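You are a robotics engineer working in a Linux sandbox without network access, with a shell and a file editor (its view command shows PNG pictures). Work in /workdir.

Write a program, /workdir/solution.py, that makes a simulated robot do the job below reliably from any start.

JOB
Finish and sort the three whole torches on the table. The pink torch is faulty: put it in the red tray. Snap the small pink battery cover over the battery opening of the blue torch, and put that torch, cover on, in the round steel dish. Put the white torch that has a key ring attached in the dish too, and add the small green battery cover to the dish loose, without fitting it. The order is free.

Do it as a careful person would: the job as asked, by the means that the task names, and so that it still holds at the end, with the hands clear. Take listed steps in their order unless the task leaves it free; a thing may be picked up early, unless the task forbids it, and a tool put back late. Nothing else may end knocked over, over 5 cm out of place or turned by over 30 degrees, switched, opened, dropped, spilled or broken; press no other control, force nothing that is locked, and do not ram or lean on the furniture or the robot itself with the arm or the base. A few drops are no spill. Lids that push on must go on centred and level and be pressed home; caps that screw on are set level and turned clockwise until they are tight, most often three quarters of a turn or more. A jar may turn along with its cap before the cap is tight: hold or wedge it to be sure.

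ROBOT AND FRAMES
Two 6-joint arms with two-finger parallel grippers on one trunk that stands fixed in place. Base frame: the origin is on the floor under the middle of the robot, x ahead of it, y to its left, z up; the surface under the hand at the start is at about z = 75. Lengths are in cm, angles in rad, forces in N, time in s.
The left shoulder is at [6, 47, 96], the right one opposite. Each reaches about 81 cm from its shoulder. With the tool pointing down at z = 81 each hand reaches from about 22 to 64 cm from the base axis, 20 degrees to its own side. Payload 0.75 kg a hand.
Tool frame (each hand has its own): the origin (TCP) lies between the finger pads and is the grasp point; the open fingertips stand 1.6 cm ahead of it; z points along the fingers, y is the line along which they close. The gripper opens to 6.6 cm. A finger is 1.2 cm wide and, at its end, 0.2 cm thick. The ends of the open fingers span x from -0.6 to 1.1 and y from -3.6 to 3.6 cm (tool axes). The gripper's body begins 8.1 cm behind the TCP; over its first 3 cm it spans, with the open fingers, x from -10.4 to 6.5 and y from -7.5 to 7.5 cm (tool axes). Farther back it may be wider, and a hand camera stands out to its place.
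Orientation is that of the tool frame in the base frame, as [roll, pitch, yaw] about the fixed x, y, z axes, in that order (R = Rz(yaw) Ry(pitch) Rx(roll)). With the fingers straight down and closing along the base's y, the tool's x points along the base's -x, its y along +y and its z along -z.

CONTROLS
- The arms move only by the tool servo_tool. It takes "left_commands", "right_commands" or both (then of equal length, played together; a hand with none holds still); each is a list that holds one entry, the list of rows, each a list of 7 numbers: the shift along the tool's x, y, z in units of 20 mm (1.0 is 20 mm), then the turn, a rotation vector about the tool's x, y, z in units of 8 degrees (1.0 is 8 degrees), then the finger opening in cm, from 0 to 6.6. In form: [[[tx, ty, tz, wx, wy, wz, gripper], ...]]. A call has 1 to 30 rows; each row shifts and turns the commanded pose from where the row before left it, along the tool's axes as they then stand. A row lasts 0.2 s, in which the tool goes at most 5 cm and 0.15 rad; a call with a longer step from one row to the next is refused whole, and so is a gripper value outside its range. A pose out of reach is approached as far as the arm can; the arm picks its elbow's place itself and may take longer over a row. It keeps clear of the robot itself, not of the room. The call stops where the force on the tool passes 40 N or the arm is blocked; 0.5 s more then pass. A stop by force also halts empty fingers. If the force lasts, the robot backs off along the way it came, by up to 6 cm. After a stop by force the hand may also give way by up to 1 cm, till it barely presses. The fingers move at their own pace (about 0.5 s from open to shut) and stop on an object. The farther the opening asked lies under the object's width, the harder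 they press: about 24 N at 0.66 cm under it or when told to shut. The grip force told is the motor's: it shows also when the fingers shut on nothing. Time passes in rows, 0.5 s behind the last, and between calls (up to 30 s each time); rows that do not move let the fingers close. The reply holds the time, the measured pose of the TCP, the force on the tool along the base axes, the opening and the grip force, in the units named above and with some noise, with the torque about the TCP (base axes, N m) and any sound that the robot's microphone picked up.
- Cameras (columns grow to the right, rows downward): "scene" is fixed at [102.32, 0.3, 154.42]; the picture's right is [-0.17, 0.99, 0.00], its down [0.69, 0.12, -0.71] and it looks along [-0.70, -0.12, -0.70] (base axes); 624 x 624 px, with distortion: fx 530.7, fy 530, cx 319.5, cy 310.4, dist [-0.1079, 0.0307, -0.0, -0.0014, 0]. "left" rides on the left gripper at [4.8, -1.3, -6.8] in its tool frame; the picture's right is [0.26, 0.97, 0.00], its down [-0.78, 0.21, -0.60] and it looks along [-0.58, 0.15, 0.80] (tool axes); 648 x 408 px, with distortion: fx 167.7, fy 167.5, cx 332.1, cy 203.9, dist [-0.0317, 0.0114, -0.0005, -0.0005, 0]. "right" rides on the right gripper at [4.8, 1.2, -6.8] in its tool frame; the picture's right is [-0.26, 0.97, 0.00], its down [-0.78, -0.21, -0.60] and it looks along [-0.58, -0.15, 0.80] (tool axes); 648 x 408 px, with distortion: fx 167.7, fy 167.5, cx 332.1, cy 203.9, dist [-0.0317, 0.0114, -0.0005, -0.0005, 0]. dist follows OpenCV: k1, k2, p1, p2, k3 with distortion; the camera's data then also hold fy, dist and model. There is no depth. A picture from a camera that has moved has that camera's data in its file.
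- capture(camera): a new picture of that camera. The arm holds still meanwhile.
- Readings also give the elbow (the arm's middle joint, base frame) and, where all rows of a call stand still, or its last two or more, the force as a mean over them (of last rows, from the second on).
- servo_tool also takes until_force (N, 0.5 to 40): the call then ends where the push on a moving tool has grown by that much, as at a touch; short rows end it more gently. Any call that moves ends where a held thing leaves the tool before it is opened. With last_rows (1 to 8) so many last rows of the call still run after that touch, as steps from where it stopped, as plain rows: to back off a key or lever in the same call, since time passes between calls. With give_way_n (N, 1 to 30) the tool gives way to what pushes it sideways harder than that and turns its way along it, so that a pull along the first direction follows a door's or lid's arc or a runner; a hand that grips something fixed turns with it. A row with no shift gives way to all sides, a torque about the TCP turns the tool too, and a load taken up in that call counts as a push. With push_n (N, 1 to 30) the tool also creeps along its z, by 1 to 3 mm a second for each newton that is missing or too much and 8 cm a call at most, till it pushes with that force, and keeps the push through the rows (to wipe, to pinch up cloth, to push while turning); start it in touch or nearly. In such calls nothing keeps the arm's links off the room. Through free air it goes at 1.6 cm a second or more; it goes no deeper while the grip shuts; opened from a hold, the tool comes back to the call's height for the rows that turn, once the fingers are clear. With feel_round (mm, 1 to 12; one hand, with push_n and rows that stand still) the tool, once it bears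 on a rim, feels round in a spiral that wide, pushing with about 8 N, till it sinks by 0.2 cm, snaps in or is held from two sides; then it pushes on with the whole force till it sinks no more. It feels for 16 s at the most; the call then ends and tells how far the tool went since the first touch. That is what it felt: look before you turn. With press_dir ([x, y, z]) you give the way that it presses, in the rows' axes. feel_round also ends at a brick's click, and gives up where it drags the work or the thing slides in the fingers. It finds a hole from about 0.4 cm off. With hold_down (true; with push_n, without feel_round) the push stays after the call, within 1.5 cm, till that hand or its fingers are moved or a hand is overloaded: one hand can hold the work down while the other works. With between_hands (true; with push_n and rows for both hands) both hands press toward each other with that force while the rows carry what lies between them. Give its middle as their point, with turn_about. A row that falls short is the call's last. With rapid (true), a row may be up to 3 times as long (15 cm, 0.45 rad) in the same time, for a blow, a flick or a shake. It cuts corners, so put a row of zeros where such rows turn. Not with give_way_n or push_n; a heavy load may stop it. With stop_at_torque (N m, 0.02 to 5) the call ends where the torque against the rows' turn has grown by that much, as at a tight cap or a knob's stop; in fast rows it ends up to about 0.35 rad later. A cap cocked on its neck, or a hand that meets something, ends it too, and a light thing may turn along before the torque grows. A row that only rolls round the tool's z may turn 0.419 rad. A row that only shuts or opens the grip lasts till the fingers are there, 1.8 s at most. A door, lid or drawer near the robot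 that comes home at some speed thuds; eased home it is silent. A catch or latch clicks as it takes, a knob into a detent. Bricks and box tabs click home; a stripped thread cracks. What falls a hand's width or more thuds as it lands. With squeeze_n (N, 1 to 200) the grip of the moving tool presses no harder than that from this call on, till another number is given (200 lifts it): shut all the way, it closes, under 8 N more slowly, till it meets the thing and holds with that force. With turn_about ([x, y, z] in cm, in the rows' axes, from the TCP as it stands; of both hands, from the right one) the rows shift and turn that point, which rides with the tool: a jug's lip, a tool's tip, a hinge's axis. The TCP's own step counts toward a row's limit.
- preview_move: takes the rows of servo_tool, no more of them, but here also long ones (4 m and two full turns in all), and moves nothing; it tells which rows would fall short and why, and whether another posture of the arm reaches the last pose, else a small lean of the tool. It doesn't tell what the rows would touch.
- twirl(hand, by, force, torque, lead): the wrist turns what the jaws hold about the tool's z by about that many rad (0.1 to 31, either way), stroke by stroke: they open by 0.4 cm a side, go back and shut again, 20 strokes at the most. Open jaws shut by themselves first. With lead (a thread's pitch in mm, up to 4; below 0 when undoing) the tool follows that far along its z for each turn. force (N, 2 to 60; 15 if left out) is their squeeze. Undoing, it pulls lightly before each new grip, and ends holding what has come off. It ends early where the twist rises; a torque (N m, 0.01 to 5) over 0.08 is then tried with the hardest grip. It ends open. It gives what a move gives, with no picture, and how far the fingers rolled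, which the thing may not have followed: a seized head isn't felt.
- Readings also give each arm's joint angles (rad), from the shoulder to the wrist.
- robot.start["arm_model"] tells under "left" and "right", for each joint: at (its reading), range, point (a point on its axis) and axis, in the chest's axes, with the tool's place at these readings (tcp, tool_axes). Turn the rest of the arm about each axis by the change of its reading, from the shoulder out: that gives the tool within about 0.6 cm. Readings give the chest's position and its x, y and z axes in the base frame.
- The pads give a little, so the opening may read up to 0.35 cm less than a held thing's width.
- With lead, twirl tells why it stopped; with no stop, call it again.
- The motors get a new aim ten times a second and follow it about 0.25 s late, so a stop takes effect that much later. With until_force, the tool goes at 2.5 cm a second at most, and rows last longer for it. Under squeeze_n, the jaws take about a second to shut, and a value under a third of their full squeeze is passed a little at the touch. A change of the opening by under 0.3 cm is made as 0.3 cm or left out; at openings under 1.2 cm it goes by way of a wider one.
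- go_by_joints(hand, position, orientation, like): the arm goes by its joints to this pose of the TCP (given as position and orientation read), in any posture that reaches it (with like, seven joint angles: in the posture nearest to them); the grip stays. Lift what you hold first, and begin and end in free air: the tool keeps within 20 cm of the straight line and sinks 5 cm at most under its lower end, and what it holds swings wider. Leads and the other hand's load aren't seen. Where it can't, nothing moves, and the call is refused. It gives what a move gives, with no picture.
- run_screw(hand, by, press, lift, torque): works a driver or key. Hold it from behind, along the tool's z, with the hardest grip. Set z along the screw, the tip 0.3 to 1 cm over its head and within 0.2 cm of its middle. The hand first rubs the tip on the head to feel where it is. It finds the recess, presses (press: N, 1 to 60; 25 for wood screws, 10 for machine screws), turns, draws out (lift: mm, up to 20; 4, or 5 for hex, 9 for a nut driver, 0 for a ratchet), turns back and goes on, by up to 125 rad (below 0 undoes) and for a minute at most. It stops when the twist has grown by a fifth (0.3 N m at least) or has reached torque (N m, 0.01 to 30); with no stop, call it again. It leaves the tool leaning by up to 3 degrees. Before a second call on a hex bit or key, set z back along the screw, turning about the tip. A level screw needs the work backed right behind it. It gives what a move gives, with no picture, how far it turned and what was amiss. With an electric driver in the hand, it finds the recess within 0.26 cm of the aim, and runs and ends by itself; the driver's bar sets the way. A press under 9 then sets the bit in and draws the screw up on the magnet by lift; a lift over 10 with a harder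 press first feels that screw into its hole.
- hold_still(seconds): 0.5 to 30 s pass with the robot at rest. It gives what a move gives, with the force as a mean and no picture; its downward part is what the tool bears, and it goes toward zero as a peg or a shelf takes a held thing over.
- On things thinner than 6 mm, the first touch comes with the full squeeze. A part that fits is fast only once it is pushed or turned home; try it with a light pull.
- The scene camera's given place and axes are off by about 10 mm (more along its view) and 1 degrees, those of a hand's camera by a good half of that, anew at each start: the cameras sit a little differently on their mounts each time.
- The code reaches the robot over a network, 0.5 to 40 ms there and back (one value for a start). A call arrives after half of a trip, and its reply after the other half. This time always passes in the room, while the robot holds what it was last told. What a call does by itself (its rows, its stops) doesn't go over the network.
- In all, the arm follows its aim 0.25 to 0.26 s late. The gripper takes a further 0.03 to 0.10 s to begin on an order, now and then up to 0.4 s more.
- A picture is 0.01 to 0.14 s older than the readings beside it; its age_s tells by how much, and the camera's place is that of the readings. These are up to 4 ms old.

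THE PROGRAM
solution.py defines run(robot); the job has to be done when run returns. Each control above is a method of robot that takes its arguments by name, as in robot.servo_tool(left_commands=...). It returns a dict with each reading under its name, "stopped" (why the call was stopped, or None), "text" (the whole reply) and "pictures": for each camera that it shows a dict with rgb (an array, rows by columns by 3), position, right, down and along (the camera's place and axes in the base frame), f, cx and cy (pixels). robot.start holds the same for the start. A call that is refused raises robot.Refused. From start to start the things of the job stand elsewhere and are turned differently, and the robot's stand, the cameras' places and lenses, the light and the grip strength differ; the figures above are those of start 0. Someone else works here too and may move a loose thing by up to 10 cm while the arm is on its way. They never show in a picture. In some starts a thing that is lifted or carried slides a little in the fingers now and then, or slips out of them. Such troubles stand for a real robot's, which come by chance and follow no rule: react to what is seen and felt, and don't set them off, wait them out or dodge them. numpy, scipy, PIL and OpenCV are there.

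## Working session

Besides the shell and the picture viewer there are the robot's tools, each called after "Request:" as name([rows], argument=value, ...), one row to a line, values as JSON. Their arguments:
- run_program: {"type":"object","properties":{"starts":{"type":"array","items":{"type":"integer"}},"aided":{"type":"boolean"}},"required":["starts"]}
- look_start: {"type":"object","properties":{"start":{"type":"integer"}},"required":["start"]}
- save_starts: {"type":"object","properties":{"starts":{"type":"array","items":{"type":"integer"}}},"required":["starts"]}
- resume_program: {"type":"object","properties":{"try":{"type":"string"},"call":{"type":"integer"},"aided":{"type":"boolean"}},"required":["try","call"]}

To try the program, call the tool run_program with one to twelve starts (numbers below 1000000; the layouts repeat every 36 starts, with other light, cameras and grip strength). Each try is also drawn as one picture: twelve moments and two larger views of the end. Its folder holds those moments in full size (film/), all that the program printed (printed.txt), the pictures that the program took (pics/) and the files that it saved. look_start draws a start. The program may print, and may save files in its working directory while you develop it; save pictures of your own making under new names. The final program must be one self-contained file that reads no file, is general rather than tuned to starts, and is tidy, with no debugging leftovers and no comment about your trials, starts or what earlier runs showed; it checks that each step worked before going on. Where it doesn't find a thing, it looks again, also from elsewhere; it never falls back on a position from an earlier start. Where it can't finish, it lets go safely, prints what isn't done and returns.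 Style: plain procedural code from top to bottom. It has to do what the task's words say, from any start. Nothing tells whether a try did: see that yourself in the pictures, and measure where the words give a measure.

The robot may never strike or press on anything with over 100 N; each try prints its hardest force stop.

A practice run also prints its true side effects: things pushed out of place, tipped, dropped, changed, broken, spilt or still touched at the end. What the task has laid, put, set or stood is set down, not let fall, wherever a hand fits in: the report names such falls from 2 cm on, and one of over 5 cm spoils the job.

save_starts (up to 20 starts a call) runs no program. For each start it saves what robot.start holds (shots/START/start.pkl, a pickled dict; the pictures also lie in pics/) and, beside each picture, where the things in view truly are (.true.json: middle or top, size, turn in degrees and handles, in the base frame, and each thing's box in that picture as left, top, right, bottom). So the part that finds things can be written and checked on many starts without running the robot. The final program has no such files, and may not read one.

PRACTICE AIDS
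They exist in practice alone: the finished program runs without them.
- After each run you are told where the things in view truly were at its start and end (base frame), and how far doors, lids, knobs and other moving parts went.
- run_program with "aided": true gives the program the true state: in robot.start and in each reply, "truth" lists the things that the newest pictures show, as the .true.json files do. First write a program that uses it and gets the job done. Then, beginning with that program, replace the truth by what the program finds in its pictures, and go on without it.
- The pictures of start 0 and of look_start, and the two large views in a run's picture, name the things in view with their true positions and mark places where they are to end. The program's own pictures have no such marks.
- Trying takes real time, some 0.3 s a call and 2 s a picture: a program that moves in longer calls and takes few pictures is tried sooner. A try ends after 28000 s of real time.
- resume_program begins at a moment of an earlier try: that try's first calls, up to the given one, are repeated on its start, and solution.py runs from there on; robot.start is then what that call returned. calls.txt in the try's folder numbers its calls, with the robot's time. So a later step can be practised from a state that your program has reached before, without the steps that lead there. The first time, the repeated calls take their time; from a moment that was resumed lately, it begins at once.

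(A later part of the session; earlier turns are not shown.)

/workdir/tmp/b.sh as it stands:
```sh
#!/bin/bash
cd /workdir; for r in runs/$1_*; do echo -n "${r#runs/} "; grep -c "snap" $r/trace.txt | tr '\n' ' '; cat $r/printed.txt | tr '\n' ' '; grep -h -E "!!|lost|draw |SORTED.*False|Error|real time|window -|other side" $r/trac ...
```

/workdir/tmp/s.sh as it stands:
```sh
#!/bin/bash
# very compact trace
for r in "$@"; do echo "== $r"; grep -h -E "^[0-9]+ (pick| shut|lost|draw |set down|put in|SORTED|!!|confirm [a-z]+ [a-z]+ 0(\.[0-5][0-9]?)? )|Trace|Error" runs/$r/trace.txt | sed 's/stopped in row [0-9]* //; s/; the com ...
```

Request:
run_program(starts=[2019,2016,2020,2021,2022,2023,2024,2025,2026,2027,2028,2029])

```text
start 2019: the program ran to its end; ended at 483 s after 254 calls; force stops 0; side effects: none; picture: runs/086_start2019/film.png
truly, at the start (base frame, cm): torch middle [53.2, 15.4, 76.5], turned -9.0 degrees; red reject tray middle [38.5, 29.1, 76.7], turned 147.0 degrees; covered torch middle [27.9, 3.1, 76.5], turned 164.0 degrees; steel parts dish middle [50.3, -14.0, 76.7], turned -81.0 degrees; battery cover middle [43.9, -30.7, 75.2], turned 20.0 degrees; torch middle [69.9, -27.9, 76.2], turned -69.0 degrees; battery cover middle [40.0, 5.0, 75.2], turned 90.0 degrees
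truly, at the end (base frame, cm): torch middle [38.3, 26.9, 76.6], turned -4.0 degrees; red reject tray middle [38.5, 29.1, 76.7], turned 147.0 degrees; covered torch middle [51.1, -14.3, 76.7], turned 40.0 degrees; steel parts dish middle [50.3, -14.0, 76.7], turned -81.0 degrees; torch middle [49.2, -12.0, 76.8], turned -140.0 degrees; press lever middle [58.9, 46.2, 100.2], turned to -0.0 degrees (shut 0.0, open 100.0); press ram middle [64.0, 42.0, 91.0], slid to -0.0 (shut 0.0, open 5.2); battery cover middle [49.6, -13.9, 78.1], turned 40.0 degrees; microfibre cloth middle [34.8, -71.3, 75.3], its own corners [[45.6, -81.5, 75.3], [45.1, -61.1, 75.3], [24.5, -61.5, 75.3], [25.0, -81.9, 75.4]], 100% lying open; index card middle [56.0, -62.0, 75.1], turned 90.0 degrees
truly, parts that move: press lever turns from 0 (shut) to 100 (open) degrees: -0 at the start, -0 to -0 on the way, -0 at the end; press ram slides from 0 (shut) to 52 (open) mm: -0 at the start, -0 to -0 on the way, -0 at the end; screwdriver direction slider slides from 0 (shut) to 7 (open) mm: 0 at the start, 0 to 0 on the way, 0 at the end; tuck box lid turns from 0 (shut) to 150 (open) degrees: -0 at the start, -0 to -0 on the way, -0 at the end; torch button slides from 0 (shut) to 1 (open) mm: -0 at the start, -0 to -0 on the way, -0 at the end

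start 2016: the program ran to its end; ended at 632 s after 305 calls; force stops 0; side effects: battery cover was let fall 4 cm into its place; picture: runs/086_start2016/film.png
truly, at the start (base frame, cm): torch middle [47.0, 13.6, 76.5], turned 27.0 degrees; red reject tray middle [25.6, 23.2, 76.7], turned 152.0 degrees; covered torch middle [24.8, 6.5, 76.5], turned -31.0 degrees; steel parts dish middle [41.7, -13.1, 76.7], turned -73.0 degrees; battery cover middle [21.7, -24.2, 75.2], turned 134.0 degrees; torch middle [64.9, -22.9, 76.2], turned -69.0 degrees; battery cover middle [35.0, 10.0, 75.2], turned 90.0 degrees; index card middle [51.0, -57.0, 75.1], turned 90.0 degrees; hair tie middle [66.7, -36.2, 81.1], turned 90.0 degrees; tuck box lid middle [67.0, -37.0, 80.4], turned to -0.0 degrees (shut 0.0, open 150.0); sponge middle [64.5, -56.0, 76.6]; tuck box middle [66.7, -37.0, 77.7], turned 90.0 degrees; tumbler lid middle [78.7, -31.6, 92.5], turned 90.0 degrees; mating upper half middle [57.0, 13.8, 75.7], turned 41.0 degrees; ink pad middle [54.0, -72.0, 75.8], turned 90.0 degrees; lower shell middle [58.5, 9.9, 75.7], turned 71.0 degrees
truly, at the end (base frame, cm): torch middle [24.0, 21.5, 76.6], turned 124.0 degrees; red reject tray middle [25.6, 23.2, 76.7], turned 152.0 degrees; covered torch middle [42.4, -14.2, 76.7], turned 48.0 degrees; steel parts dish middle [41.7, -13.1, 76.7], turned -74.0 degrees; battery cover middle [39.7, -10.6, 75.6], turned -156.0 degrees; torch middle [40.1, -11.8, 76.8], turned -130.0 degrees; press lever middle [53.9, 51.2, 100.2], turned to -0.0 degrees (shut 0.0, open 100.0); press ram middle [59.0, 47.0, 91.0], slid to -0.0 (shut 0.0, open 5.2); battery cover middle [40.7, -13.9, 77.7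], turned 47.0 degrees; torch button middle [38.9, -11.7, 77.2], slid to -0.0 (shut 0.0, open 0.1); microfibre cloth middle [29.8, -66.3, 75.3], its own corners [[40.6, -76.5, 75.3], [40.1, -56.1, 75.3], [19.5, -56.5, 75.3], [20.0, -76.9, 75.4]], 100% lying open; index card middle [51.0, -57.0, 75.1], turned 90.0 degrees; hair tie middle [66.7, -36.2, 81.1], turned 90.0 degrees; tuck box lid middle [67.0, -37.0, 80.4], turned to -0.0 degrees (shut 0.0, open 150.0); mating upper half middle [57.0, 13.8, 75.7], turned 41.0 degrees
truly, parts that move: tuck box lid turns from 0 (shut) to 150 (open) degrees: -0 at the start, -0 to -0 on the way, -0 at the end; press lever turns from 0 (shut) to 100 (open) degrees: -0 at the start, -0 to -0 on the way, -0 at the end; press ram slides from 0 (shut) to 52 (open) mm: -0 at the start, -0 to -0 on the way, -0 at the end; screwdriver direction slider slides from 0 (shut) to 7 (open) mm: 0 at the start, 0 to 0 on the way, 0 at the end; torch button slides from 0 (shut) to 1 (open) mm: -0 at the start, -0 to -0 on the way, -0 at the end

start 2020: the program ran to its end; ended at 919 s after 468 calls; force stops 0; side effects: none; picture: runs/086_start2020/film.png
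truly, at the start (base frame, cm): torch middle [47.4, 20.1, 76.5], turned -119.0 degrees; red reject tray middle [31.9, 35.6, 76.7], turned -26.0 degrees; covered torch middle [28.8, -13.3, 76.5], turned -147.0 degrees; steel parts dish middle [49.4, -12.9, 76.7], turned -7.0 degrees; battery cover middle [25.3, -21.4, 75.2], turned 85.0 degrees; torch middle [64.9, -22.9, 76.2], turned -69.0 degrees; battery cover middle [35.0, 10.0, 75.2], turned 90.0 degrees; light module middle [58.1, -1.9, 75.5], turned -96.0 degrees; light module middle [62.0, -5.9, 75.5], turned -80.0 degrees; light module middle [58.4, 3.9, 75.7], turned -131.0 degrees; light module middle [62.3, -0.5, 75.7], turned 59.0 degrees; light module middle [61.6, 2.3, 75.7], turned -106.0 degrees; lower shell middle [58.5, 9.9, 75.7], turned 71.0 degrees; light module middle [67.7, -10.7, 75.7], turned -17.0 degrees; light module middle [66.5, -2.5, 75.7], turned -95.0 degrees; mating upper half middle [57.0, 13.8, 75.7], turned 41.0 degrees
truly, at the end (base frame, cm): torch middle [31.5, 33.1, 76.6], turned -26.0 degrees; red reject tray middle [31.9, 35.6, 76.7], turned -26.0 degrees; covered torch middle [50.8, -14.8, 76.8], turned 50.0 degrees; steel parts dish middle [49.4, -12.8, 76.7], turned -7.0 degrees; battery cover middle [49.3, -14.2, 75.6], turned 13.0 degrees; torch middle [49.4, -11.1, 76.6], turned 14.0 degrees; press lever middle [53.9, 51.2, 100.2], turned to -0.0 degrees (shut 0.0, open 100.0); press ram middle [59.0, 47.0, 91.0], slid to -0.0 (shut 0.0, open 5.2); battery cover middle [49.7, -14.9, 78.6], turned 50.0 degrees; microfibre cloth middle [29.8, -66.3, 75.3], its own corners [[40.7, -76.5, 75.3], [40.2, -56.0, 75.3], [19.6, -56.5, 75.3], [20.1, -76.9, 75.4]],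 100% lying open; index card middle [51.0, -57.0, 75.1], turned 90.0 degrees; screw jar middle [46.0, 66.0, 78.0], turned 90.0 degrees; hair tie middle [66.7, -36.2, 81.1], turned 90.0 degrees; tuck box lid middle [67.0, -37.0, 80.4], turned to -0.0 degrees (shut 0.0, open 150.0); mating upper half middle [57.0, 13.8, 75.7], turned 41.0 degrees
truly, parts that move: press lever turns from 0 (shut) to 100 (open) degrees: -0 at the start, -0 to -0 on the way, -0 at the end; press ram slides from 0 (shut) to 52 (open) mm: -0 at the start, -0 to -0 on the way, -0 at the end; tuck box lid turns from 0 (shut) to 150 (open) degrees: -0 at the start, -0 to -0 on the way, -0 at the end; torch button slides from 0 (shut) to 1 (open) mm: -0 at the start, -0 to -0 on the way, -0 at the end

start 2021: the program ran to its end; ended at 517 s after 260 calls; force stops 0; side effects: dish was pushed out of place; picture: runs/086_start2021/film.png
truly, at the start (base frame, cm): torch middle [45.6, -5.5, 76.5], turned -179.0 degrees; red reject tray middle [31.3, 23.2, 76.7], turned 168.0 degrees; covered torch middle [25.7, -4.7, 76.5], turned -99.0 degrees; steel parts dish middle [39.9, -19.5, 76.7], turned 26.0 degrees; battery cover middle [25.2, -20.5, 75.2], turned 40.0 degrees; torch middle [59.9, -32.9, 76.2], turned -69.0 degrees; battery cover middle [30.0, 0.0, 75.2], turned 90.0 degrees; mating upper half middle [52.0, 3.8, 75.7], turned 41.0 degrees; lower shell middle [53.5, -0.1, 75.7], turned 71.0 degrees; hair tie middle [61.7, -46.2, 81.1], turned 90.0 degrees; light module middle [53.4, -6.1, 75.7], turned -131.0 degrees; tuck box lid middle [62.0, -47.0, 80.4], turned to -0.0 degrees (shut 0.0, open 150.0); mating upper half middle [58.0, -0.7, 75.7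], turned -166.0 degrees; light module middle [53.1, -12.0, 75.5], turned -96.0 degrees; light module middle [56.6, -7.7, 75.7], turned -106.0 degrees; mating upper half middle [59.9, 3.5, 75.5], turned 161.0 degrees
truly, at the end (base frame, cm): torch middle [32.8, 24.3, 76.6], turned -62.0 degrees; red reject tray middle [30.9, 23.8, 76.7], turned 167.0 degrees; covered torch middle [46.3, -23.1, 76.7], turned 18.0 degrees; steel parts dish middle [45.9, -22.2, 76.7], turned 40.0 degrees; battery cover middle [45.5, -21.6, 75.6], turned 39.0 degrees; torch middle [45.1, -20.1, 76.7], turned 21.0 degrees; press ram middle [54.0, 37.0, 91.0], slid to -0.0 (shut 0.0, open 5.2); battery cover middle [45.0, -22.0, 77.8], turned 18.0 degrees; hair tie middle [61.7, -46.2, 81.1], turned 90.0 degrees; tuck box lid middle [62.0, -47.0, 80.4], turned to -0.0 degrees (shut 0.0, open 150.0); light module middle [53.1, -12.0, 75.5], turned -96.0 degrees; tuck box middle [61.7, -47.0, 77.7], turned 90.0 degrees; light module middle [57.0, -15.9, 75.5], turned -80.0 degrees; index card middle [46.0, -67.0, 75.1], turned 90.0 degrees
truly, parts that move: tuck box lid turns from 0 (shut) to 150 (open) degrees: -0 at the start, -0 to -0 on the way, -0 at the end; press lever turns from 0 (shut) to 100 (open) degrees: -0 at the start, -0 to -0 on the way, -0 at the end; press ram slides from 0 (shut) to 52 (open) mm: -0 at the start, -0 to -0 on the way, -0 at the end; screwdriver direction slider slides from 0 (shut) to 7 (open) mm: 0 at the start, 0 to 0 on the way, 0 at the end; screwdriver run key slides from 0 (shut) to 2 (open) mm: -0 at the start, -0 to -0 on the way, -0 at the end; torch button slides from 0 (shut) to 1 (open) mm: -0 at the start, -0 to -0 on the way, -0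 at the end; module switch slides from 0 (shut) to 0 (open) mm: -0 at the start, -0 to -0 on the way, -0 at the end

start 2022: the program ran to its end; ended at 597 s after 299 calls; force stops 0; side effects: none; picture: runs/086_start2022/film.png
truly, at the start (base frame, cm): torch middle [42.4, -2.0, 76.5], turned -31.0 degrees; red reject tray middle [39.8, 24.6, 76.7], turned -28.0 degrees; covered torch middle [26.7, 1.2, 76.5], turned -16.0 degrees; steel parts dish middle [50.5, -24.6, 76.7], turned 79.0 degrees; battery cover middle [38.0, -17.8, 75.2], turned -100.0 degrees; torch middle [65.0, -32.9, 76.2], turned -69.0 degrees; battery cover middle [35.0, 0.0, 75.2], turned 90.0 degrees; mating upper half middle [57.0, 3.8, 75.7], turned 41.0 degrees; lower shell middle [58.5, -0.1, 75.7], turned 71.0 degrees; light module middle [58.4, -6.1, 75.7], turned -131.0 degrees; mating upper half middle [63.0, -0.6, 75.7], turned -166.0 degrees; light module middle [58.1, -11.9, 75.5], turned -96.0 degrees; light module middle [61.6, -7.7, 75.7], turned -106.0 degrees; mating upper half middle [64.9, 3.5, 75.5], turned 161.0 degrees; mating upper half middle [64.1, -3.6, 75.9], turned 112.0 degrees; press lever middle [53.9, 41.2, 100.2], turned to -0.0 degrees (shut 0.0, open 100.0)
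truly, at the end (base frame, cm): torch middle [40.0, 22.1, 76.6], turned -9.0 degrees; red reject tray middle [39.8, 24.6, 76.7], turned -28.0 degrees; covered torch middle [52.1, -26.2, 76.9], turned -159.0 degrees; steel parts dish middle [50.5, -24.6, 76.7], turned 79.0 degrees; battery cover middle [50.8, -24.5, 75.6], turned -153.0 degrees; torch middle [49.8, -23.5, 76.7], turned 33.0 degrees; press lever middle [53.9, 41.2, 100.2], turned to -0.0 degrees (shut 0.0, open 100.0); press ram middle [59.0, 37.0, 91.0], slid to -0.0 (shut 0.0, open 5.2); battery cover middle [52.6, -25.7, 78.8], turned -160.0 degrees; screw jar middle [46.0, 56.0, 78.0], turned 90.0 degrees; hair tie middle [66.7, -46.2, 81.1], turned 90.0 degrees; tuck box lid middle [67.0, -47.0, 80.4], turned to -0.0 degrees (shut 0.0, open 150.0)
truly, parts that move: press lever turns from 0 (shut) to 100 (open) degrees: -0 at the start, -0 to -0 on the way, -0 at the end; press ram slides from 0 (shut) to 52 (open) mm: -0 at the start, -0 to -0 on the way, -0 at the end; screwdriver direction slider slides from 0 (shut) to 7 (open) mm: 0 at the start, 0 to 0 on the way, 0 at the end; screwdriver run key slides from 0 (shut) to 2 (open) mm: -0 at the start, -0 to -0 on the way, -0 at the end; tuck box lid turns from 0 (shut) to 150 (open) degrees: -0 at the start, -0 to -0 on the way, -0 at the end; torch button slides from 0 (shut) to 1 (open) mm: -0 at the start, -0 to -0 on the way, -0 at the end; module switch slides from 0 (shut) to 0 (open) mm: -0 at the start, -0 to -0 on the way, -0 at the end

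start 2023: the program ran to its end; ended at 590 s after 290 calls; force stops 0; side effects: dish was pushed out of place; picture: runs/086_start2023/film.png
truly, at the start (base frame, cm): torch middle [40.0, -0.7, 76.5], turned -109.0 degrees; red reject tray middle [26.3, 26.4, 76.7], turned -47.0 degrees; covered torch middle [25.8, -19.2, 76.5], turned 4.0 degrees; steel parts dish middle [37.9, -17.0, 76.7], turned -161.0 degrees; battery cover middle [33.2, -27.7, 75.2], turned -134.0 degrees; torch middle [59.9, -27.9, 76.2], turned -69.0 degrees; battery cover middle [30.0, 5.0, 75.2], turned 90.0 degrees; hair tie middle [61.7, -41.2, 81.1], turned 90.0 degrees; index card middle [46.0, -62.0, 75.1], turned 90.0 degrees; tuck box lid middle [62.0, -42.0, 80.4], turned to -0.0 degrees (shut 0.0, open 150.0); mating upper half middle [52.0, 8.8, 75.7], turned 41.0 degrees; lower shell middle [53.5, 4.9, 75.7], turned 71.0 degrees; light module middle [53.4, -1.1, 75.7], turned -131.0 degrees; tuck box middle [61.7, -42.0, 77.7], turned 90.0 degrees; sponge middle [59.5, -61.0, 76.6]; light module middle [53.1, -7.0, 75.5], turned -96.0 degrees
truly, at the end (base frame, cm): torch middle [27.4, 27.4, 76.6], turned -71.0 degrees; red reject tray middle [26.3, 26.4, 76.7], turned -47.0 degrees; covered torch middle [44.3, -21.3, 76.9], turned 40.0 degrees; steel parts dish middle [42.9, -19.6, 76.7], turned -161.0 degrees; battery cover middle [42.7, -19.7, 75.6], turned -135.0 degrees; torch middle [42.5, -18.0, 76.7], turned 19.0 degrees; press lever middle [48.9, 46.2, 100.2], turned to -0.0 degrees (shut 0.0, open 100.0); press ram middle [54.0, 42.0, 91.0], slid to -0.0 (shut 0.0, open 5.2); battery cover middle [44.0, -22.0, 78.8], turned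 39.0 degrees; hair tie middle [61.7, -41.2, 81.1], turned 90.0 degrees; index card middle [46.0, -62.0, 75.1], turned 90.0 degrees; tuck box lid middle [62.0, -42.0, 80.4], turned to -0.0 degrees (shut 0.0, open 150.0); tuck box middle [61.7, -42.0, 77.7], turned 90.0 degrees; microfibre cloth middle [24.8, -71.3, 75.3], its own corners [[35.6, -81.5, 75.3], [35.1, -61.1, 75.3], [14.5, -61.5, 75.3], [15.0, -81.9, 75.4]], 100% lying open; mating upper half middle [52.0, 8.8, 75.7], turned 41.0 degrees
truly, parts that move: tuck box lid turns from 0 (shut) to 150 (open) degrees: -0 at the start, -0 to -0 on the way, -0 at the end; press lever turns from 0 (shut) to 100 (open) degrees: -0 at the start, -0 to -0 on the way, -0 at the end; press ram slides from 0 (shut) to 52 (open) mm: -0 at the start, -0 to -0 on the way, -0 at the end; screwdriver direction slider slides from 0 (shut) to 7 (open) mm: 0 at the start, 0 to 0 on the way, 0 at the end; screwdriver run key slides from 0 (shut) to 2 (open) mm: -0 at the start, -0 to -0 on the way, -0 at the end; module switch slides from 0 (shut) to 0 (open) mm: -0 at the start, -0 to -0 on the way, -0 at the end; torch button slides from 0 (shut) to 1 (open) mm: -0 at the start, -0 to -0 on the way, -0 at the end

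start 2024: the program ran to its end; ended at 543 s after 276 calls; force stops 0; side effects: none; picture: runs/086_start2024/film.png
truly, at the start (base frame, cm): torch middle [42.1, 8.3, 76.5], turned 111.0 degrees; red reject tray middle [35.3, 32.2, 76.7], turned 95.0 degrees; covered torch middle [22.9, -1.1, 76.5], turned 21.0 degrees; steel parts dish middle [40.3, -9.6, 76.7], turned 71.0 degrees; battery cover middle [30.0, -37.7, 75.2], turned 2.0 degrees; torch middle [59.9, -27.9, 76.2], turned -69.0 degrees; battery cover middle [30.0, 5.0, 75.2], turned 90.0 degrees; mating upper half middle [52.0, 8.8, 75.7], turned 41.0 degrees; lower shell middle [53.5, 4.9, 75.7], turned 71.0 degrees; light module middle [53.4, -1.1, 75.7], turned -131.0 degrees; light module middle [53.1, -7.0, 75.5], turned -96.0 degrees; mating upper half middle [58.0, 4.4, 75.7], turned -166.0 degrees; light module middle [56.6, -2.7, 75.7], turned -106.0 degrees; mating upper half middle [59.1, 1.4, 75.9], turned 112.0 degrees; mating upper half middle [59.9, 8.5, 75.5], turned 161.0 degrees; light module middle [57.3, -5.5, 75.7], turned 59.0 degrees
truly, at the end (base frame, cm): torch middle [33.7, 30.3, 76.6], turned 145.0 degrees; red reject tray middle [35.3, 32.2, 76.7], turned 95.0 degrees; covered torch middle [41.6, -10.4, 76.7], turned 44.0 degrees; steel parts dish middle [40.3, -9.6, 76.7], turned 71.0 degrees; battery cover middle [40.1, -9.6, 75.6], turned 45.0 degrees; torch middle [39.5, -8.2, 76.7], turned 34.0 degrees; press lever middle [48.9, 46.2, 100.2], turned to -0.0 degrees (shut 0.0, open 100.0); press ram middle [54.0, 42.0, 91.0], slid to -0.0 (shut 0.0, open 5.2); screw jar middle [41.0, 61.0, 78.0], turned 90.0 degrees; battery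 cover middle [40.0, -10.0, 77.8], turned 43.0 degrees; hair tie middle [61.7, -41.2, 81.1], turned 90.0 degrees; index card middle [46.0, -62.0, 75.1], turned 90.0 degrees; tuck box lid middle [62.0, -42.0, 80.4], turned to -0.0 degrees (shut 0.0, open 150.0); tuck box middle [61.7, -42.0, 77.7], turned 90.0 degrees; microfibre cloth middle [24.8, -71.3, 75.3], its own corners [[35.7, -81.5, 75.3], [35.2, -61.0, 75.3], [14.6, -61.5, 75.3], [15.1, -81.9, 75.4]], 100% lying open
truly, parts that move: press lever turns from 0 (shut) to 100 (open) degrees: -0 at the start, -0 to -0 on the way, -0 at the end; press ram slides from 0 (shut) to 52 (open) mm: -0 at the start, -0 to -0 on the way, -0 at the end; screwdriver direction slider slides from 0 (shut) to 7 (open) mm: 0 at the start, 0 to 0 on the way, 0 at the end; screwdriver run key slides from 0 (shut) to 2 (open) mm: -0 at the start, -0 to -0 on the way, -0 at the end; tuck box lid turns from 0 (shut) to 150 (open) degrees: -0 at the start, -0 to -0 on the way, -0 at the end; torch button slides from 0 (shut) to 1 (open) mm: -0 at the start, -0 to -0 on the way, -0 at the end; module switch slides from 0 (shut) to 0 (open) mm: -0 at the start, -0 to -0 on the way, -0 at the end

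start 2025: the program ran to its end; ended at 481 s after 252 calls; force stops 0; side effects: none; picture: runs/086_start2025/film.png
truly, at the start (base frame, cm): torch middle [43.5, 10.0, 76.5], turned 60.0 degrees; red reject tray middle [38.0, 25.3, 76.7], turned 36.0 degrees; covered torch middle [36.8, -17.0, 76.5], turned 109.0 degrees; steel parts dish middle [50.3, -19.1, 76.7], turned -76.0 degrees; battery cover middle [26.9, -25.1, 75.2], turned -110.0 degrees; torch middle [64.9, -27.9, 76.2], turned -69.0 degrees; battery cover middle [35.0, 5.0, 75.2], turned 90.0 degrees; mating upper half middle [57.0, 8.8, 75.7], turned 41.0 degrees; lower shell middle [58.5, 4.9, 75.7], turned 71.0 degrees; light module middle [58.4, -1.1, 75.7], turned -131.0 degrees; light module middle [58.1, -7.0, 75.5], turned -96.0 degrees; light module middle [61.6, -2.7, 75.7], turned -106.0 degrees; mating upper half middle [63.0, 4.3, 75.7], turned -166.0 degrees; mating upper half middle [64.1, 1.3, 75.9], turned 112.0 degrees; light module middle [62.3, -5.5, 75.7], turned 59.0 degrees; mating upper half middle [64.9, 8.5, 75.5], turned 161.0 degrees
truly, at the end (base frame, cm): torch middle [37.8, 25.5, 76.9], turned 135.0 degrees; red reject tray middle [38.0, 25.3, 76.7], turned 36.0 degrees; covered torch middle [50.5, -20.5, 76.6], turned 36.0 degrees; steel parts dish middle [50.3, -19.1, 76.7], turned -76.0 degrees; torch middle [49.6, -17.0, 76.6], turned -154.0 degrees; press lever middle [53.9, 46.2, 100.2], turned to -0.0 degrees (shut 0.0, open 100.0); press ram middle [59.0, 42.0, 91.0], slid to -0.0 (shut 0.0, open 5.2); battery cover middle [48.7, -19.6, 77.1], turned 35.0 degrees; screw jar middle [46.0, 61.0, 78.0], turned 90.0 degrees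; microfibre cloth middle [29.8, -71.3, 75.3], its own corners [[40.6, -81.5, 75.3], [40.1, -61.1, 75.3], [19.5, -61.5, 75.3], [20.0, -81.9, 75.4]], 100% lying open; index card middle [51.0, -62.0, 75.1], turned 90.0 degrees; hair tie middle [66.7, -41.2, 81.1], turned 90.0 degrees; tuck box lid middle [67.0, -42.0, 80.4], turned to -0.0 degrees (shut 0.0, open 150.0)
truly, parts that move: press lever turns from 0 (shut) to 100 (open) degrees: -0 at the start, -0 to -0 on the way, -0 at the end; press ram slides from 0 (shut) to 52 (open) mm: -0 at the start, -0 to -0 on the way, -0 at the end; screwdriver direction slider slides from 0 (shut) to 7 (open) mm: 0 at the start, 0 to 0 on the way, 0 at the end; screwdriver run key slides from 0 (shut) to 2 (open) mm: -0 at the start, -0 to -0 on the way, -0 at the end; tuck box lid turns from 0 (shut) to 150 (open) degrees: -0 at the start, -0 to -0 on the way, -0 at the end; torch button slides from 0 (shut) to 1 (open) mm: -0 at the start, -0 to -0 on the way, -0 at the end; module switch slides from 0 (shut) to 0 (open) mm: -0 at the start, -0 to -0 on the way, -0 at the end

start 2026: the program ran to its end; ended at 649 s after 342 calls; force stops 0; side effects: none; picture: runs/086_start2026/film.png
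truly, at the start (base frame, cm): torch middle [48.9, 16.7, 76.5], turned -113.0 degrees; red reject tray middle [28.2, 13.0, 76.7], turned -1.0 degrees; covered torch middle [40.4, 4.0, 76.5], turned -76.0 degrees; steel parts dish middle [44.2, -8.5, 76.7], turned -82.0 degrees; battery cover middle [26.5, -7.7, 75.2], turned -135.0 degrees; torch middle [64.9, -22.9, 76.2], turned -69.0 degrees; battery cover middle [35.0, 10.0, 75.2], turned 90.0 degrees; mating upper half middle [57.0, 13.8, 75.7], turned 41.0 degrees; lower shell middle [58.5, 9.9, 75.7], turned 71.0 degrees; light module middle [58.4, 3.9, 75.7], turned -131.0 degrees; light module middle [58.1, -2.0, 75.5], turned -96.0 degrees; light module middle [62.0, -5.9, 75.5], turned -80.0 degrees; mating upper half middle [63.0, 9.3, 75.7], turned -166.0 degrees; light module middle [61.6, 2.3, 75.7], turned -106.0 degrees; light module middle [62.3, -0.5, 75.7], turned 59.0 degrees; mating upper half middle [64.1, 6.3, 75.9], turned 112.0 degrees
truly, at the end (base frame, cm): torch middle [26.3, 11.6, 76.6], turned -58.0 degrees; red reject tray middle [28.1, 13.0, 76.7], turned -1.0 degrees; covered torch middle [45.7, -10.2, 76.6], turned 43.0 degrees; steel parts dish middle [44.2, -8.5, 76.7], turned -81.0 degrees; battery cover middle [44.1, -8.9, 75.6], turned -139.0 degrees; torch middle [44.5, -7.2, 76.7], turned 26.0 degrees; press lever middle [53.9, 51.2, 100.2], turned to -0.0 degrees (shut 0.0, open 100.0); press ram middle [59.0, 47.0, 91.0], slid to -0.0 (shut 0.0, open 5.2); microfibre cloth middle [29.8, -66.3, 75.3], its own corners [[40.6, -76.5, 75.3], [40.1, -56.1, 75.3], [19.5, -56.5, 75.3], [20.0, -76.9, 75.4]], 100% lying open; battery cover middle [46.2, -12.2, 77.0],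 turned 43.0 degrees; index card middle [51.0, -57.0, 75.1], turned 90.0 degrees; hair tie middle [66.7, -36.2, 81.1], turned 90.0 degrees; tuck box lid middle [67.0, -37.0, 80.4], turned to -0.0 degrees (shut 0.0, open 150.0)
truly, parts that move: press lever turns from 0 (shut) to 100 (open) degrees: -0 at the start, -0 to -0 on the way, -0 at the end; press ram slides from 0 (shut) to 52 (open) mm: -0 at the start, -0 to -0 on the way, -0 at the end; tuck box lid turns from 0 (shut) to 150 (open) degrees: -0 at the start, -0 to -0 on the way, -0 at the end; screwdriver direction slider slides from 0 (shut) to 7 (open) mm: 0 at the start, 0 to 0 on the way, 0 at the end; torch button slides from 0 (shut) to 1 (open) mm: -0 at the start, -0 to -0 on the way, -0 at the end; module switch slides from 0 (shut) to 0 (open) mm: -0 at the start, -0 to -0 on the way, -0 at the end

start 2027: the program ran to its end; ended at 490 s after 254 calls; force stops 0; side effects: none; picture: runs/086_start2027/film.png
truly, at the start (base frame, cm): torch middle [46.9, 2.9, 76.5], turned -101.0 degrees; red reject tray middle [42.3, 31.0, 76.7], turned 85.0 degrees; covered torch middle [26.0, -10.5, 76.5], turned -133.0 degrees; steel parts dish middle [49.1, -26.0, 76.7], turned 170.0 degrees; battery cover middle [32.1, -13.7, 75.2], turned -76.0 degrees; torch middle [69.9, -27.9, 76.2], turned -69.0 degrees; battery cover middle [40.0, 5.0, 75.2], turned 90.0 degrees; light module middle [63.1, -7.0, 75.5], turned -96.0 degrees; mating upper half middle [62.0, 8.8, 75.7], turned 41.0 degrees; light module middle [67.0, -10.9, 75.5], turned -80.0 degrees; lower shell middle [63.5, 4.9, 75.7], turned 71.0 degrees; light module middle [63.4, -1.1, 75.7], turned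 -131.0 degrees; light module middle [67.3, -5.5, 75.7], turned 59.0 degrees; light module middle [66.6, -2.7, 75.7], turned -106.0 degrees; press lever middle [58.9, 46.2, 100.2], turned to -0.0 degrees (shut 0.0, open 100.0); light module middle [72.7, -15.7, 75.7], turned -17.0 degrees
truly, at the end (base frame, cm): torch middle [43.1, 32.7, 76.6], turned -23.0 degrees; red reject tray middle [42.3, 31.0, 76.7], turned 85.0 degrees; covered torch middle [50.3, -27.4, 76.9], turned 54.0 degrees; steel parts dish middle [49.1, -26.0, 76.7], turned 170.0 degrees; torch middle [48.7, -24.5, 76.7], turned 36.0 degrees; press lever middle [58.9, 46.2, 100.2], turned to -0.0 degrees (shut 0.0, open 100.0); battery cover middle [49.5, -27.6, 78.7], turned 52.0 degrees; press ram middle [64.0, 42.0, 91.0], slid to -0.0 (shut 0.0, open 5.2); screw jar middle [51.0, 61.0, 78.0], turned 90.0 degrees; microfibre cloth middle [34.8, -71.3, 75.3], its own corners [[45.6, -81.5, 75.3], [45.1, -61.1, 75.3], [24.5, -61.5, 75.3], [25.0, -81.9, 75.4]], 100% lying open; index card middle [56.0, -62.0, 75.1], turned 90.0 degrees
truly, parts that move: press lever turns from 0 (shut) to 100 (open) degrees: -0 at the start, -0 to -0 on the way, -0 at the end; press ram slides from 0 (shut) to 52 (open) mm: -0 at the start, -0 to -0 on the way, -0 at the end; screwdriver direction slider slides from 0 (shut) to 7 (open) mm: 0 at the start, 0 to 0 on the way, 0 at the end; tuck box lid turns from 0 (shut) to 150 (open) degrees: -0 at the start, -0 to -0 on the way, -0 at the end; torch button slides from 0 (shut) to 1 (open) mm: -0 at the start, -0 to -0 on the way, -0 at the end

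start 2028: the program ran to its end; ended at 512 s after 269 calls; force stops 0; side effects: none; picture: runs/086_start2028/film.png
truly, at the start (base frame, cm): torch middle [53.6, 12.0, 76.5], turned 139.0 degrees; red reject tray middle [29.0, 20.5, 76.7], turned 102.0 degrees; covered torch middle [41.9, -3.9, 76.5], turned 96.0 degrees; steel parts dish middle [47.5, -19.2, 76.7], turned -158.0 degrees; battery cover middle [26.5, -19.2, 75.2], turned 7.0 degrees; torch middle [69.9, -27.9, 76.2], turned -69.0 degrees; battery cover middle [40.0, 5.0, 75.2], turned 90.0 degrees; light module middle [63.1, -7.0, 75.5], turned -96.0 degrees
truly, at the end (base frame, cm): torch middle [30.0, 22.3, 76.6], turned 154.0 degrees; red reject tray middle [29.0, 20.5, 76.7], turned 102.0 degrees; covered torch middle [49.1, -20.9, 76.6], turned 47.0 degrees; steel parts dish middle [47.5, -19.2, 76.7], turned -158.0 degrees; battery cover middle [50.1, -21.7, 75.6], turned 50.0 degrees; torch middle [45.8, -17.0, 76.6], turned -137.0 degrees; press lever middle [58.9, 46.2, 100.2], turned to -0.0 degrees (shut 0.0, open 100.0); battery cover middle [49.7, -22.7, 77.1], turned 48.0 degrees; press ram middle [64.0, 42.0, 91.0], slid to -0.0 (shut 0.0, open 5.2); microfibre cloth middle [34.8, -71.3, 75.3], its own corners [[45.6, -81.5, 75.3], [45.1, -61.1, 75.3], [24.5, -61.5, 75.3], [25.0, -81.9, 75.4]], 100% lying open; index card middle [56.0, -62.0, 75.1], turned 90.0 degrees
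truly, parts that move: press lever turns from 0 (shut) to 100 (open) degrees: -0 at the start, -0 to -0 on the way, -0 at the end; press ram slides from 0 (shut) to 52 (open) mm: -0 at the start, -0 to -0 on the way, -0 at the end; screwdriver direction slider slides from 0 (shut) to 7 (open) mm: 0 at the start, 0 to 0 on the way, 0 at the end; tuck box lid turns from 0 (shut) to 150 (open) degrees: -0 at the start, -0 to -0 on the way, -0 at the end; torch button slides from 0 (shut) to 1 (open) mm: -0 at the start, -0 to -0 on the way, -0 at the end

start 2029: the program ran to its end; ended at 566 s after 284 calls; force stops 0; side effects: none; picture: runs/086_start2029/film.png
truly, at the start (base frame, cm): torch middle [41.8, -3.4, 76.5], turned -134.0 degrees; red reject tray middle [38.6, 27.9, 76.7], turned -165.0 degrees; covered torch middle [32.6, -16.2, 76.5], turned -13.0 degrees; steel parts dish middle [49.4, -14.9, 76.7], turned -90.0 degrees; battery cover middle [24.2, -30.7, 75.2], turned -31.0 degrees; torch middle [64.9, -32.9, 76.2], turned -69.0 degrees; battery cover middle [35.0, 0.0, 75.2], turned 90.0 degrees; mating upper half middle [57.0, 3.8, 75.7], turned 41.0 degrees; lower shell middle [58.5, -0.1, 75.7], turned 71.0 degrees; light module middle [58.4, -6.1, 75.7], turned -131.0 degrees; light module middle [58.1, -12.0, 75.5], turned -96.0 degrees; mating upper half middle [63.0, -0.7, 75.7], turned -166.0 degrees; light module middle [61.6, -7.7, 75.7], turned -106.0 degrees; hair tie middle [66.7, -46.2, 81.1], turned 90.0 degrees; mating upper half middle [64.9, 3.5, 75.5], turned 161.0 degrees; mating upper half middle [64.1, -3.7, 75.9], turned 112.0 degrees
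truly, at the end (base frame, cm): torch middle [37.6, 25.7, 76.6], turned -14.0 degrees; red reject tray middle [38.6, 27.9, 76.7], turned -165.0 degrees; covered torch middle [51.2, -17.2, 76.9], turned 52.0 degrees; steel parts dish middle [49.4, -14.9, 76.7], turned -90.0 degrees; battery cover middle [47.5, -16.5, 75.6], turned 29.0 degrees; torch middle [48.2, -14.3, 76.6], turned 178.0 degrees; press lever middle [53.9, 41.2, 100.2], turned to -0.0 degrees (shut 0.0, open 100.0); press ram middle [59.0, 37.0, 91.0], slid to -0.0 (shut 0.0, open 5.2); screw jar middle [46.0, 56.0, 78.0], turned 90.0 degrees; battery cover middle [51.2, -18.2, 78.7], turned 52.0 degrees; torch button middle [47.5, -13.2, 76.8], slid to -0.0 (shut 0.0, open 0.1); hair tie middle [66.7, -46.2, 81.1], turned 90.0 degrees; pliers middle [29.9, 73.8, 75.8], turned 180.0 degrees; tuck box lid middle [67.0, -47.0, 80.4], turned to -0.0 degrees (shut 0.0, open 150.0)
truly, parts that move: press lever turns from 0 (shut) to 100 (open) degrees: -0 at the start, -0 to -0 on the way, -0 at the end; press ram slides from 0 (shut) to 52 (open) mm: -0 at the start, -0 to -0 on the way, -0 at the end; tuck box lid turns from 0 (shut) to 150 (open) degrees: -0 at the start, -0 to -0 on the way, -0 at the end; screwdriver direction slider slides from 0 (shut) to 7 (open) mm: 0 at the start, 0 to 0 on the way, 0 at the end; screwdriver run key slides from 0 (shut) to 2 (open) mm: -0 at the start, -0 to -0 on the way, -0 at the end; torch button slides from 0 (shut) to 1 (open) mm: -0 at the start, -0 to -0 on the way, -0 at the end
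```

```bash
cd /workdir; tmp/b.sh 086 | cut -c1-400
```

```text
086_start2016 1 55 draw right 2.3 6.2 |85 !! drop|85 lost green cover 0.0|116 SORTED green cover False True|305 |
086_start2019 1 254 |
086_start2020 1 190 !! drop|190 lost pink cover 0.02|211 SORTED blue torch False False|220  other side |235 !! drop|235 lost pink cover 0.0|250  other side |289 !! drop|289 lost pink cover 0.0|468 |
086_start2021 1 260 |
086_start2022 1 299 |
086_start2023 1 290 |
086_start2024 1 276 |
086_start2025 1 252 |
086_start2026 1 111 draw left 8.8 3.8 |126 draw left 12.9 4.1 |148 draw left 17.9 4.2 |342 |
086_start2027 1 254 |
086_start2028 1 64 SORTED green cover False False|226 !! drop|226 lost pink cover 0.0|269 |
086_start2029 1 284 |
```

```bash
cd /workdir && ls runs | tail -15 && W=300 tmp/s.sh 086_start2021 | head -80
```

```text
085_start2011
085_start2012
085_start2019
086_start2016
086_start2019
086_start2020
086_start2021
086_start2022
086_start2023
086_start2024
086_start2025
086_start2026
086_start2027
086_start2028
086_start2029
== 086_start2021
30 left pink-torch (180,-30,15,2.35) shut 2.44 PUT => True True
55 right green-cover (180,-12,0,-0.2) shut 1.16 PUT => True True
82 right white-torch (0,0,8,2.4) shut 2.44 PUT => True True
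109 right pink-cover (0,0,0,-0.2)
121 left blue-torch (0,24,0,-1.1) shut 2.16 SET
148 right blue-torch (0,40,0,-1.1) shut 2.14
174 left pink-cover (180,-24,0,-0.2) shut 1.16 [235 !! heard: snap] PUT PUT => True True
```

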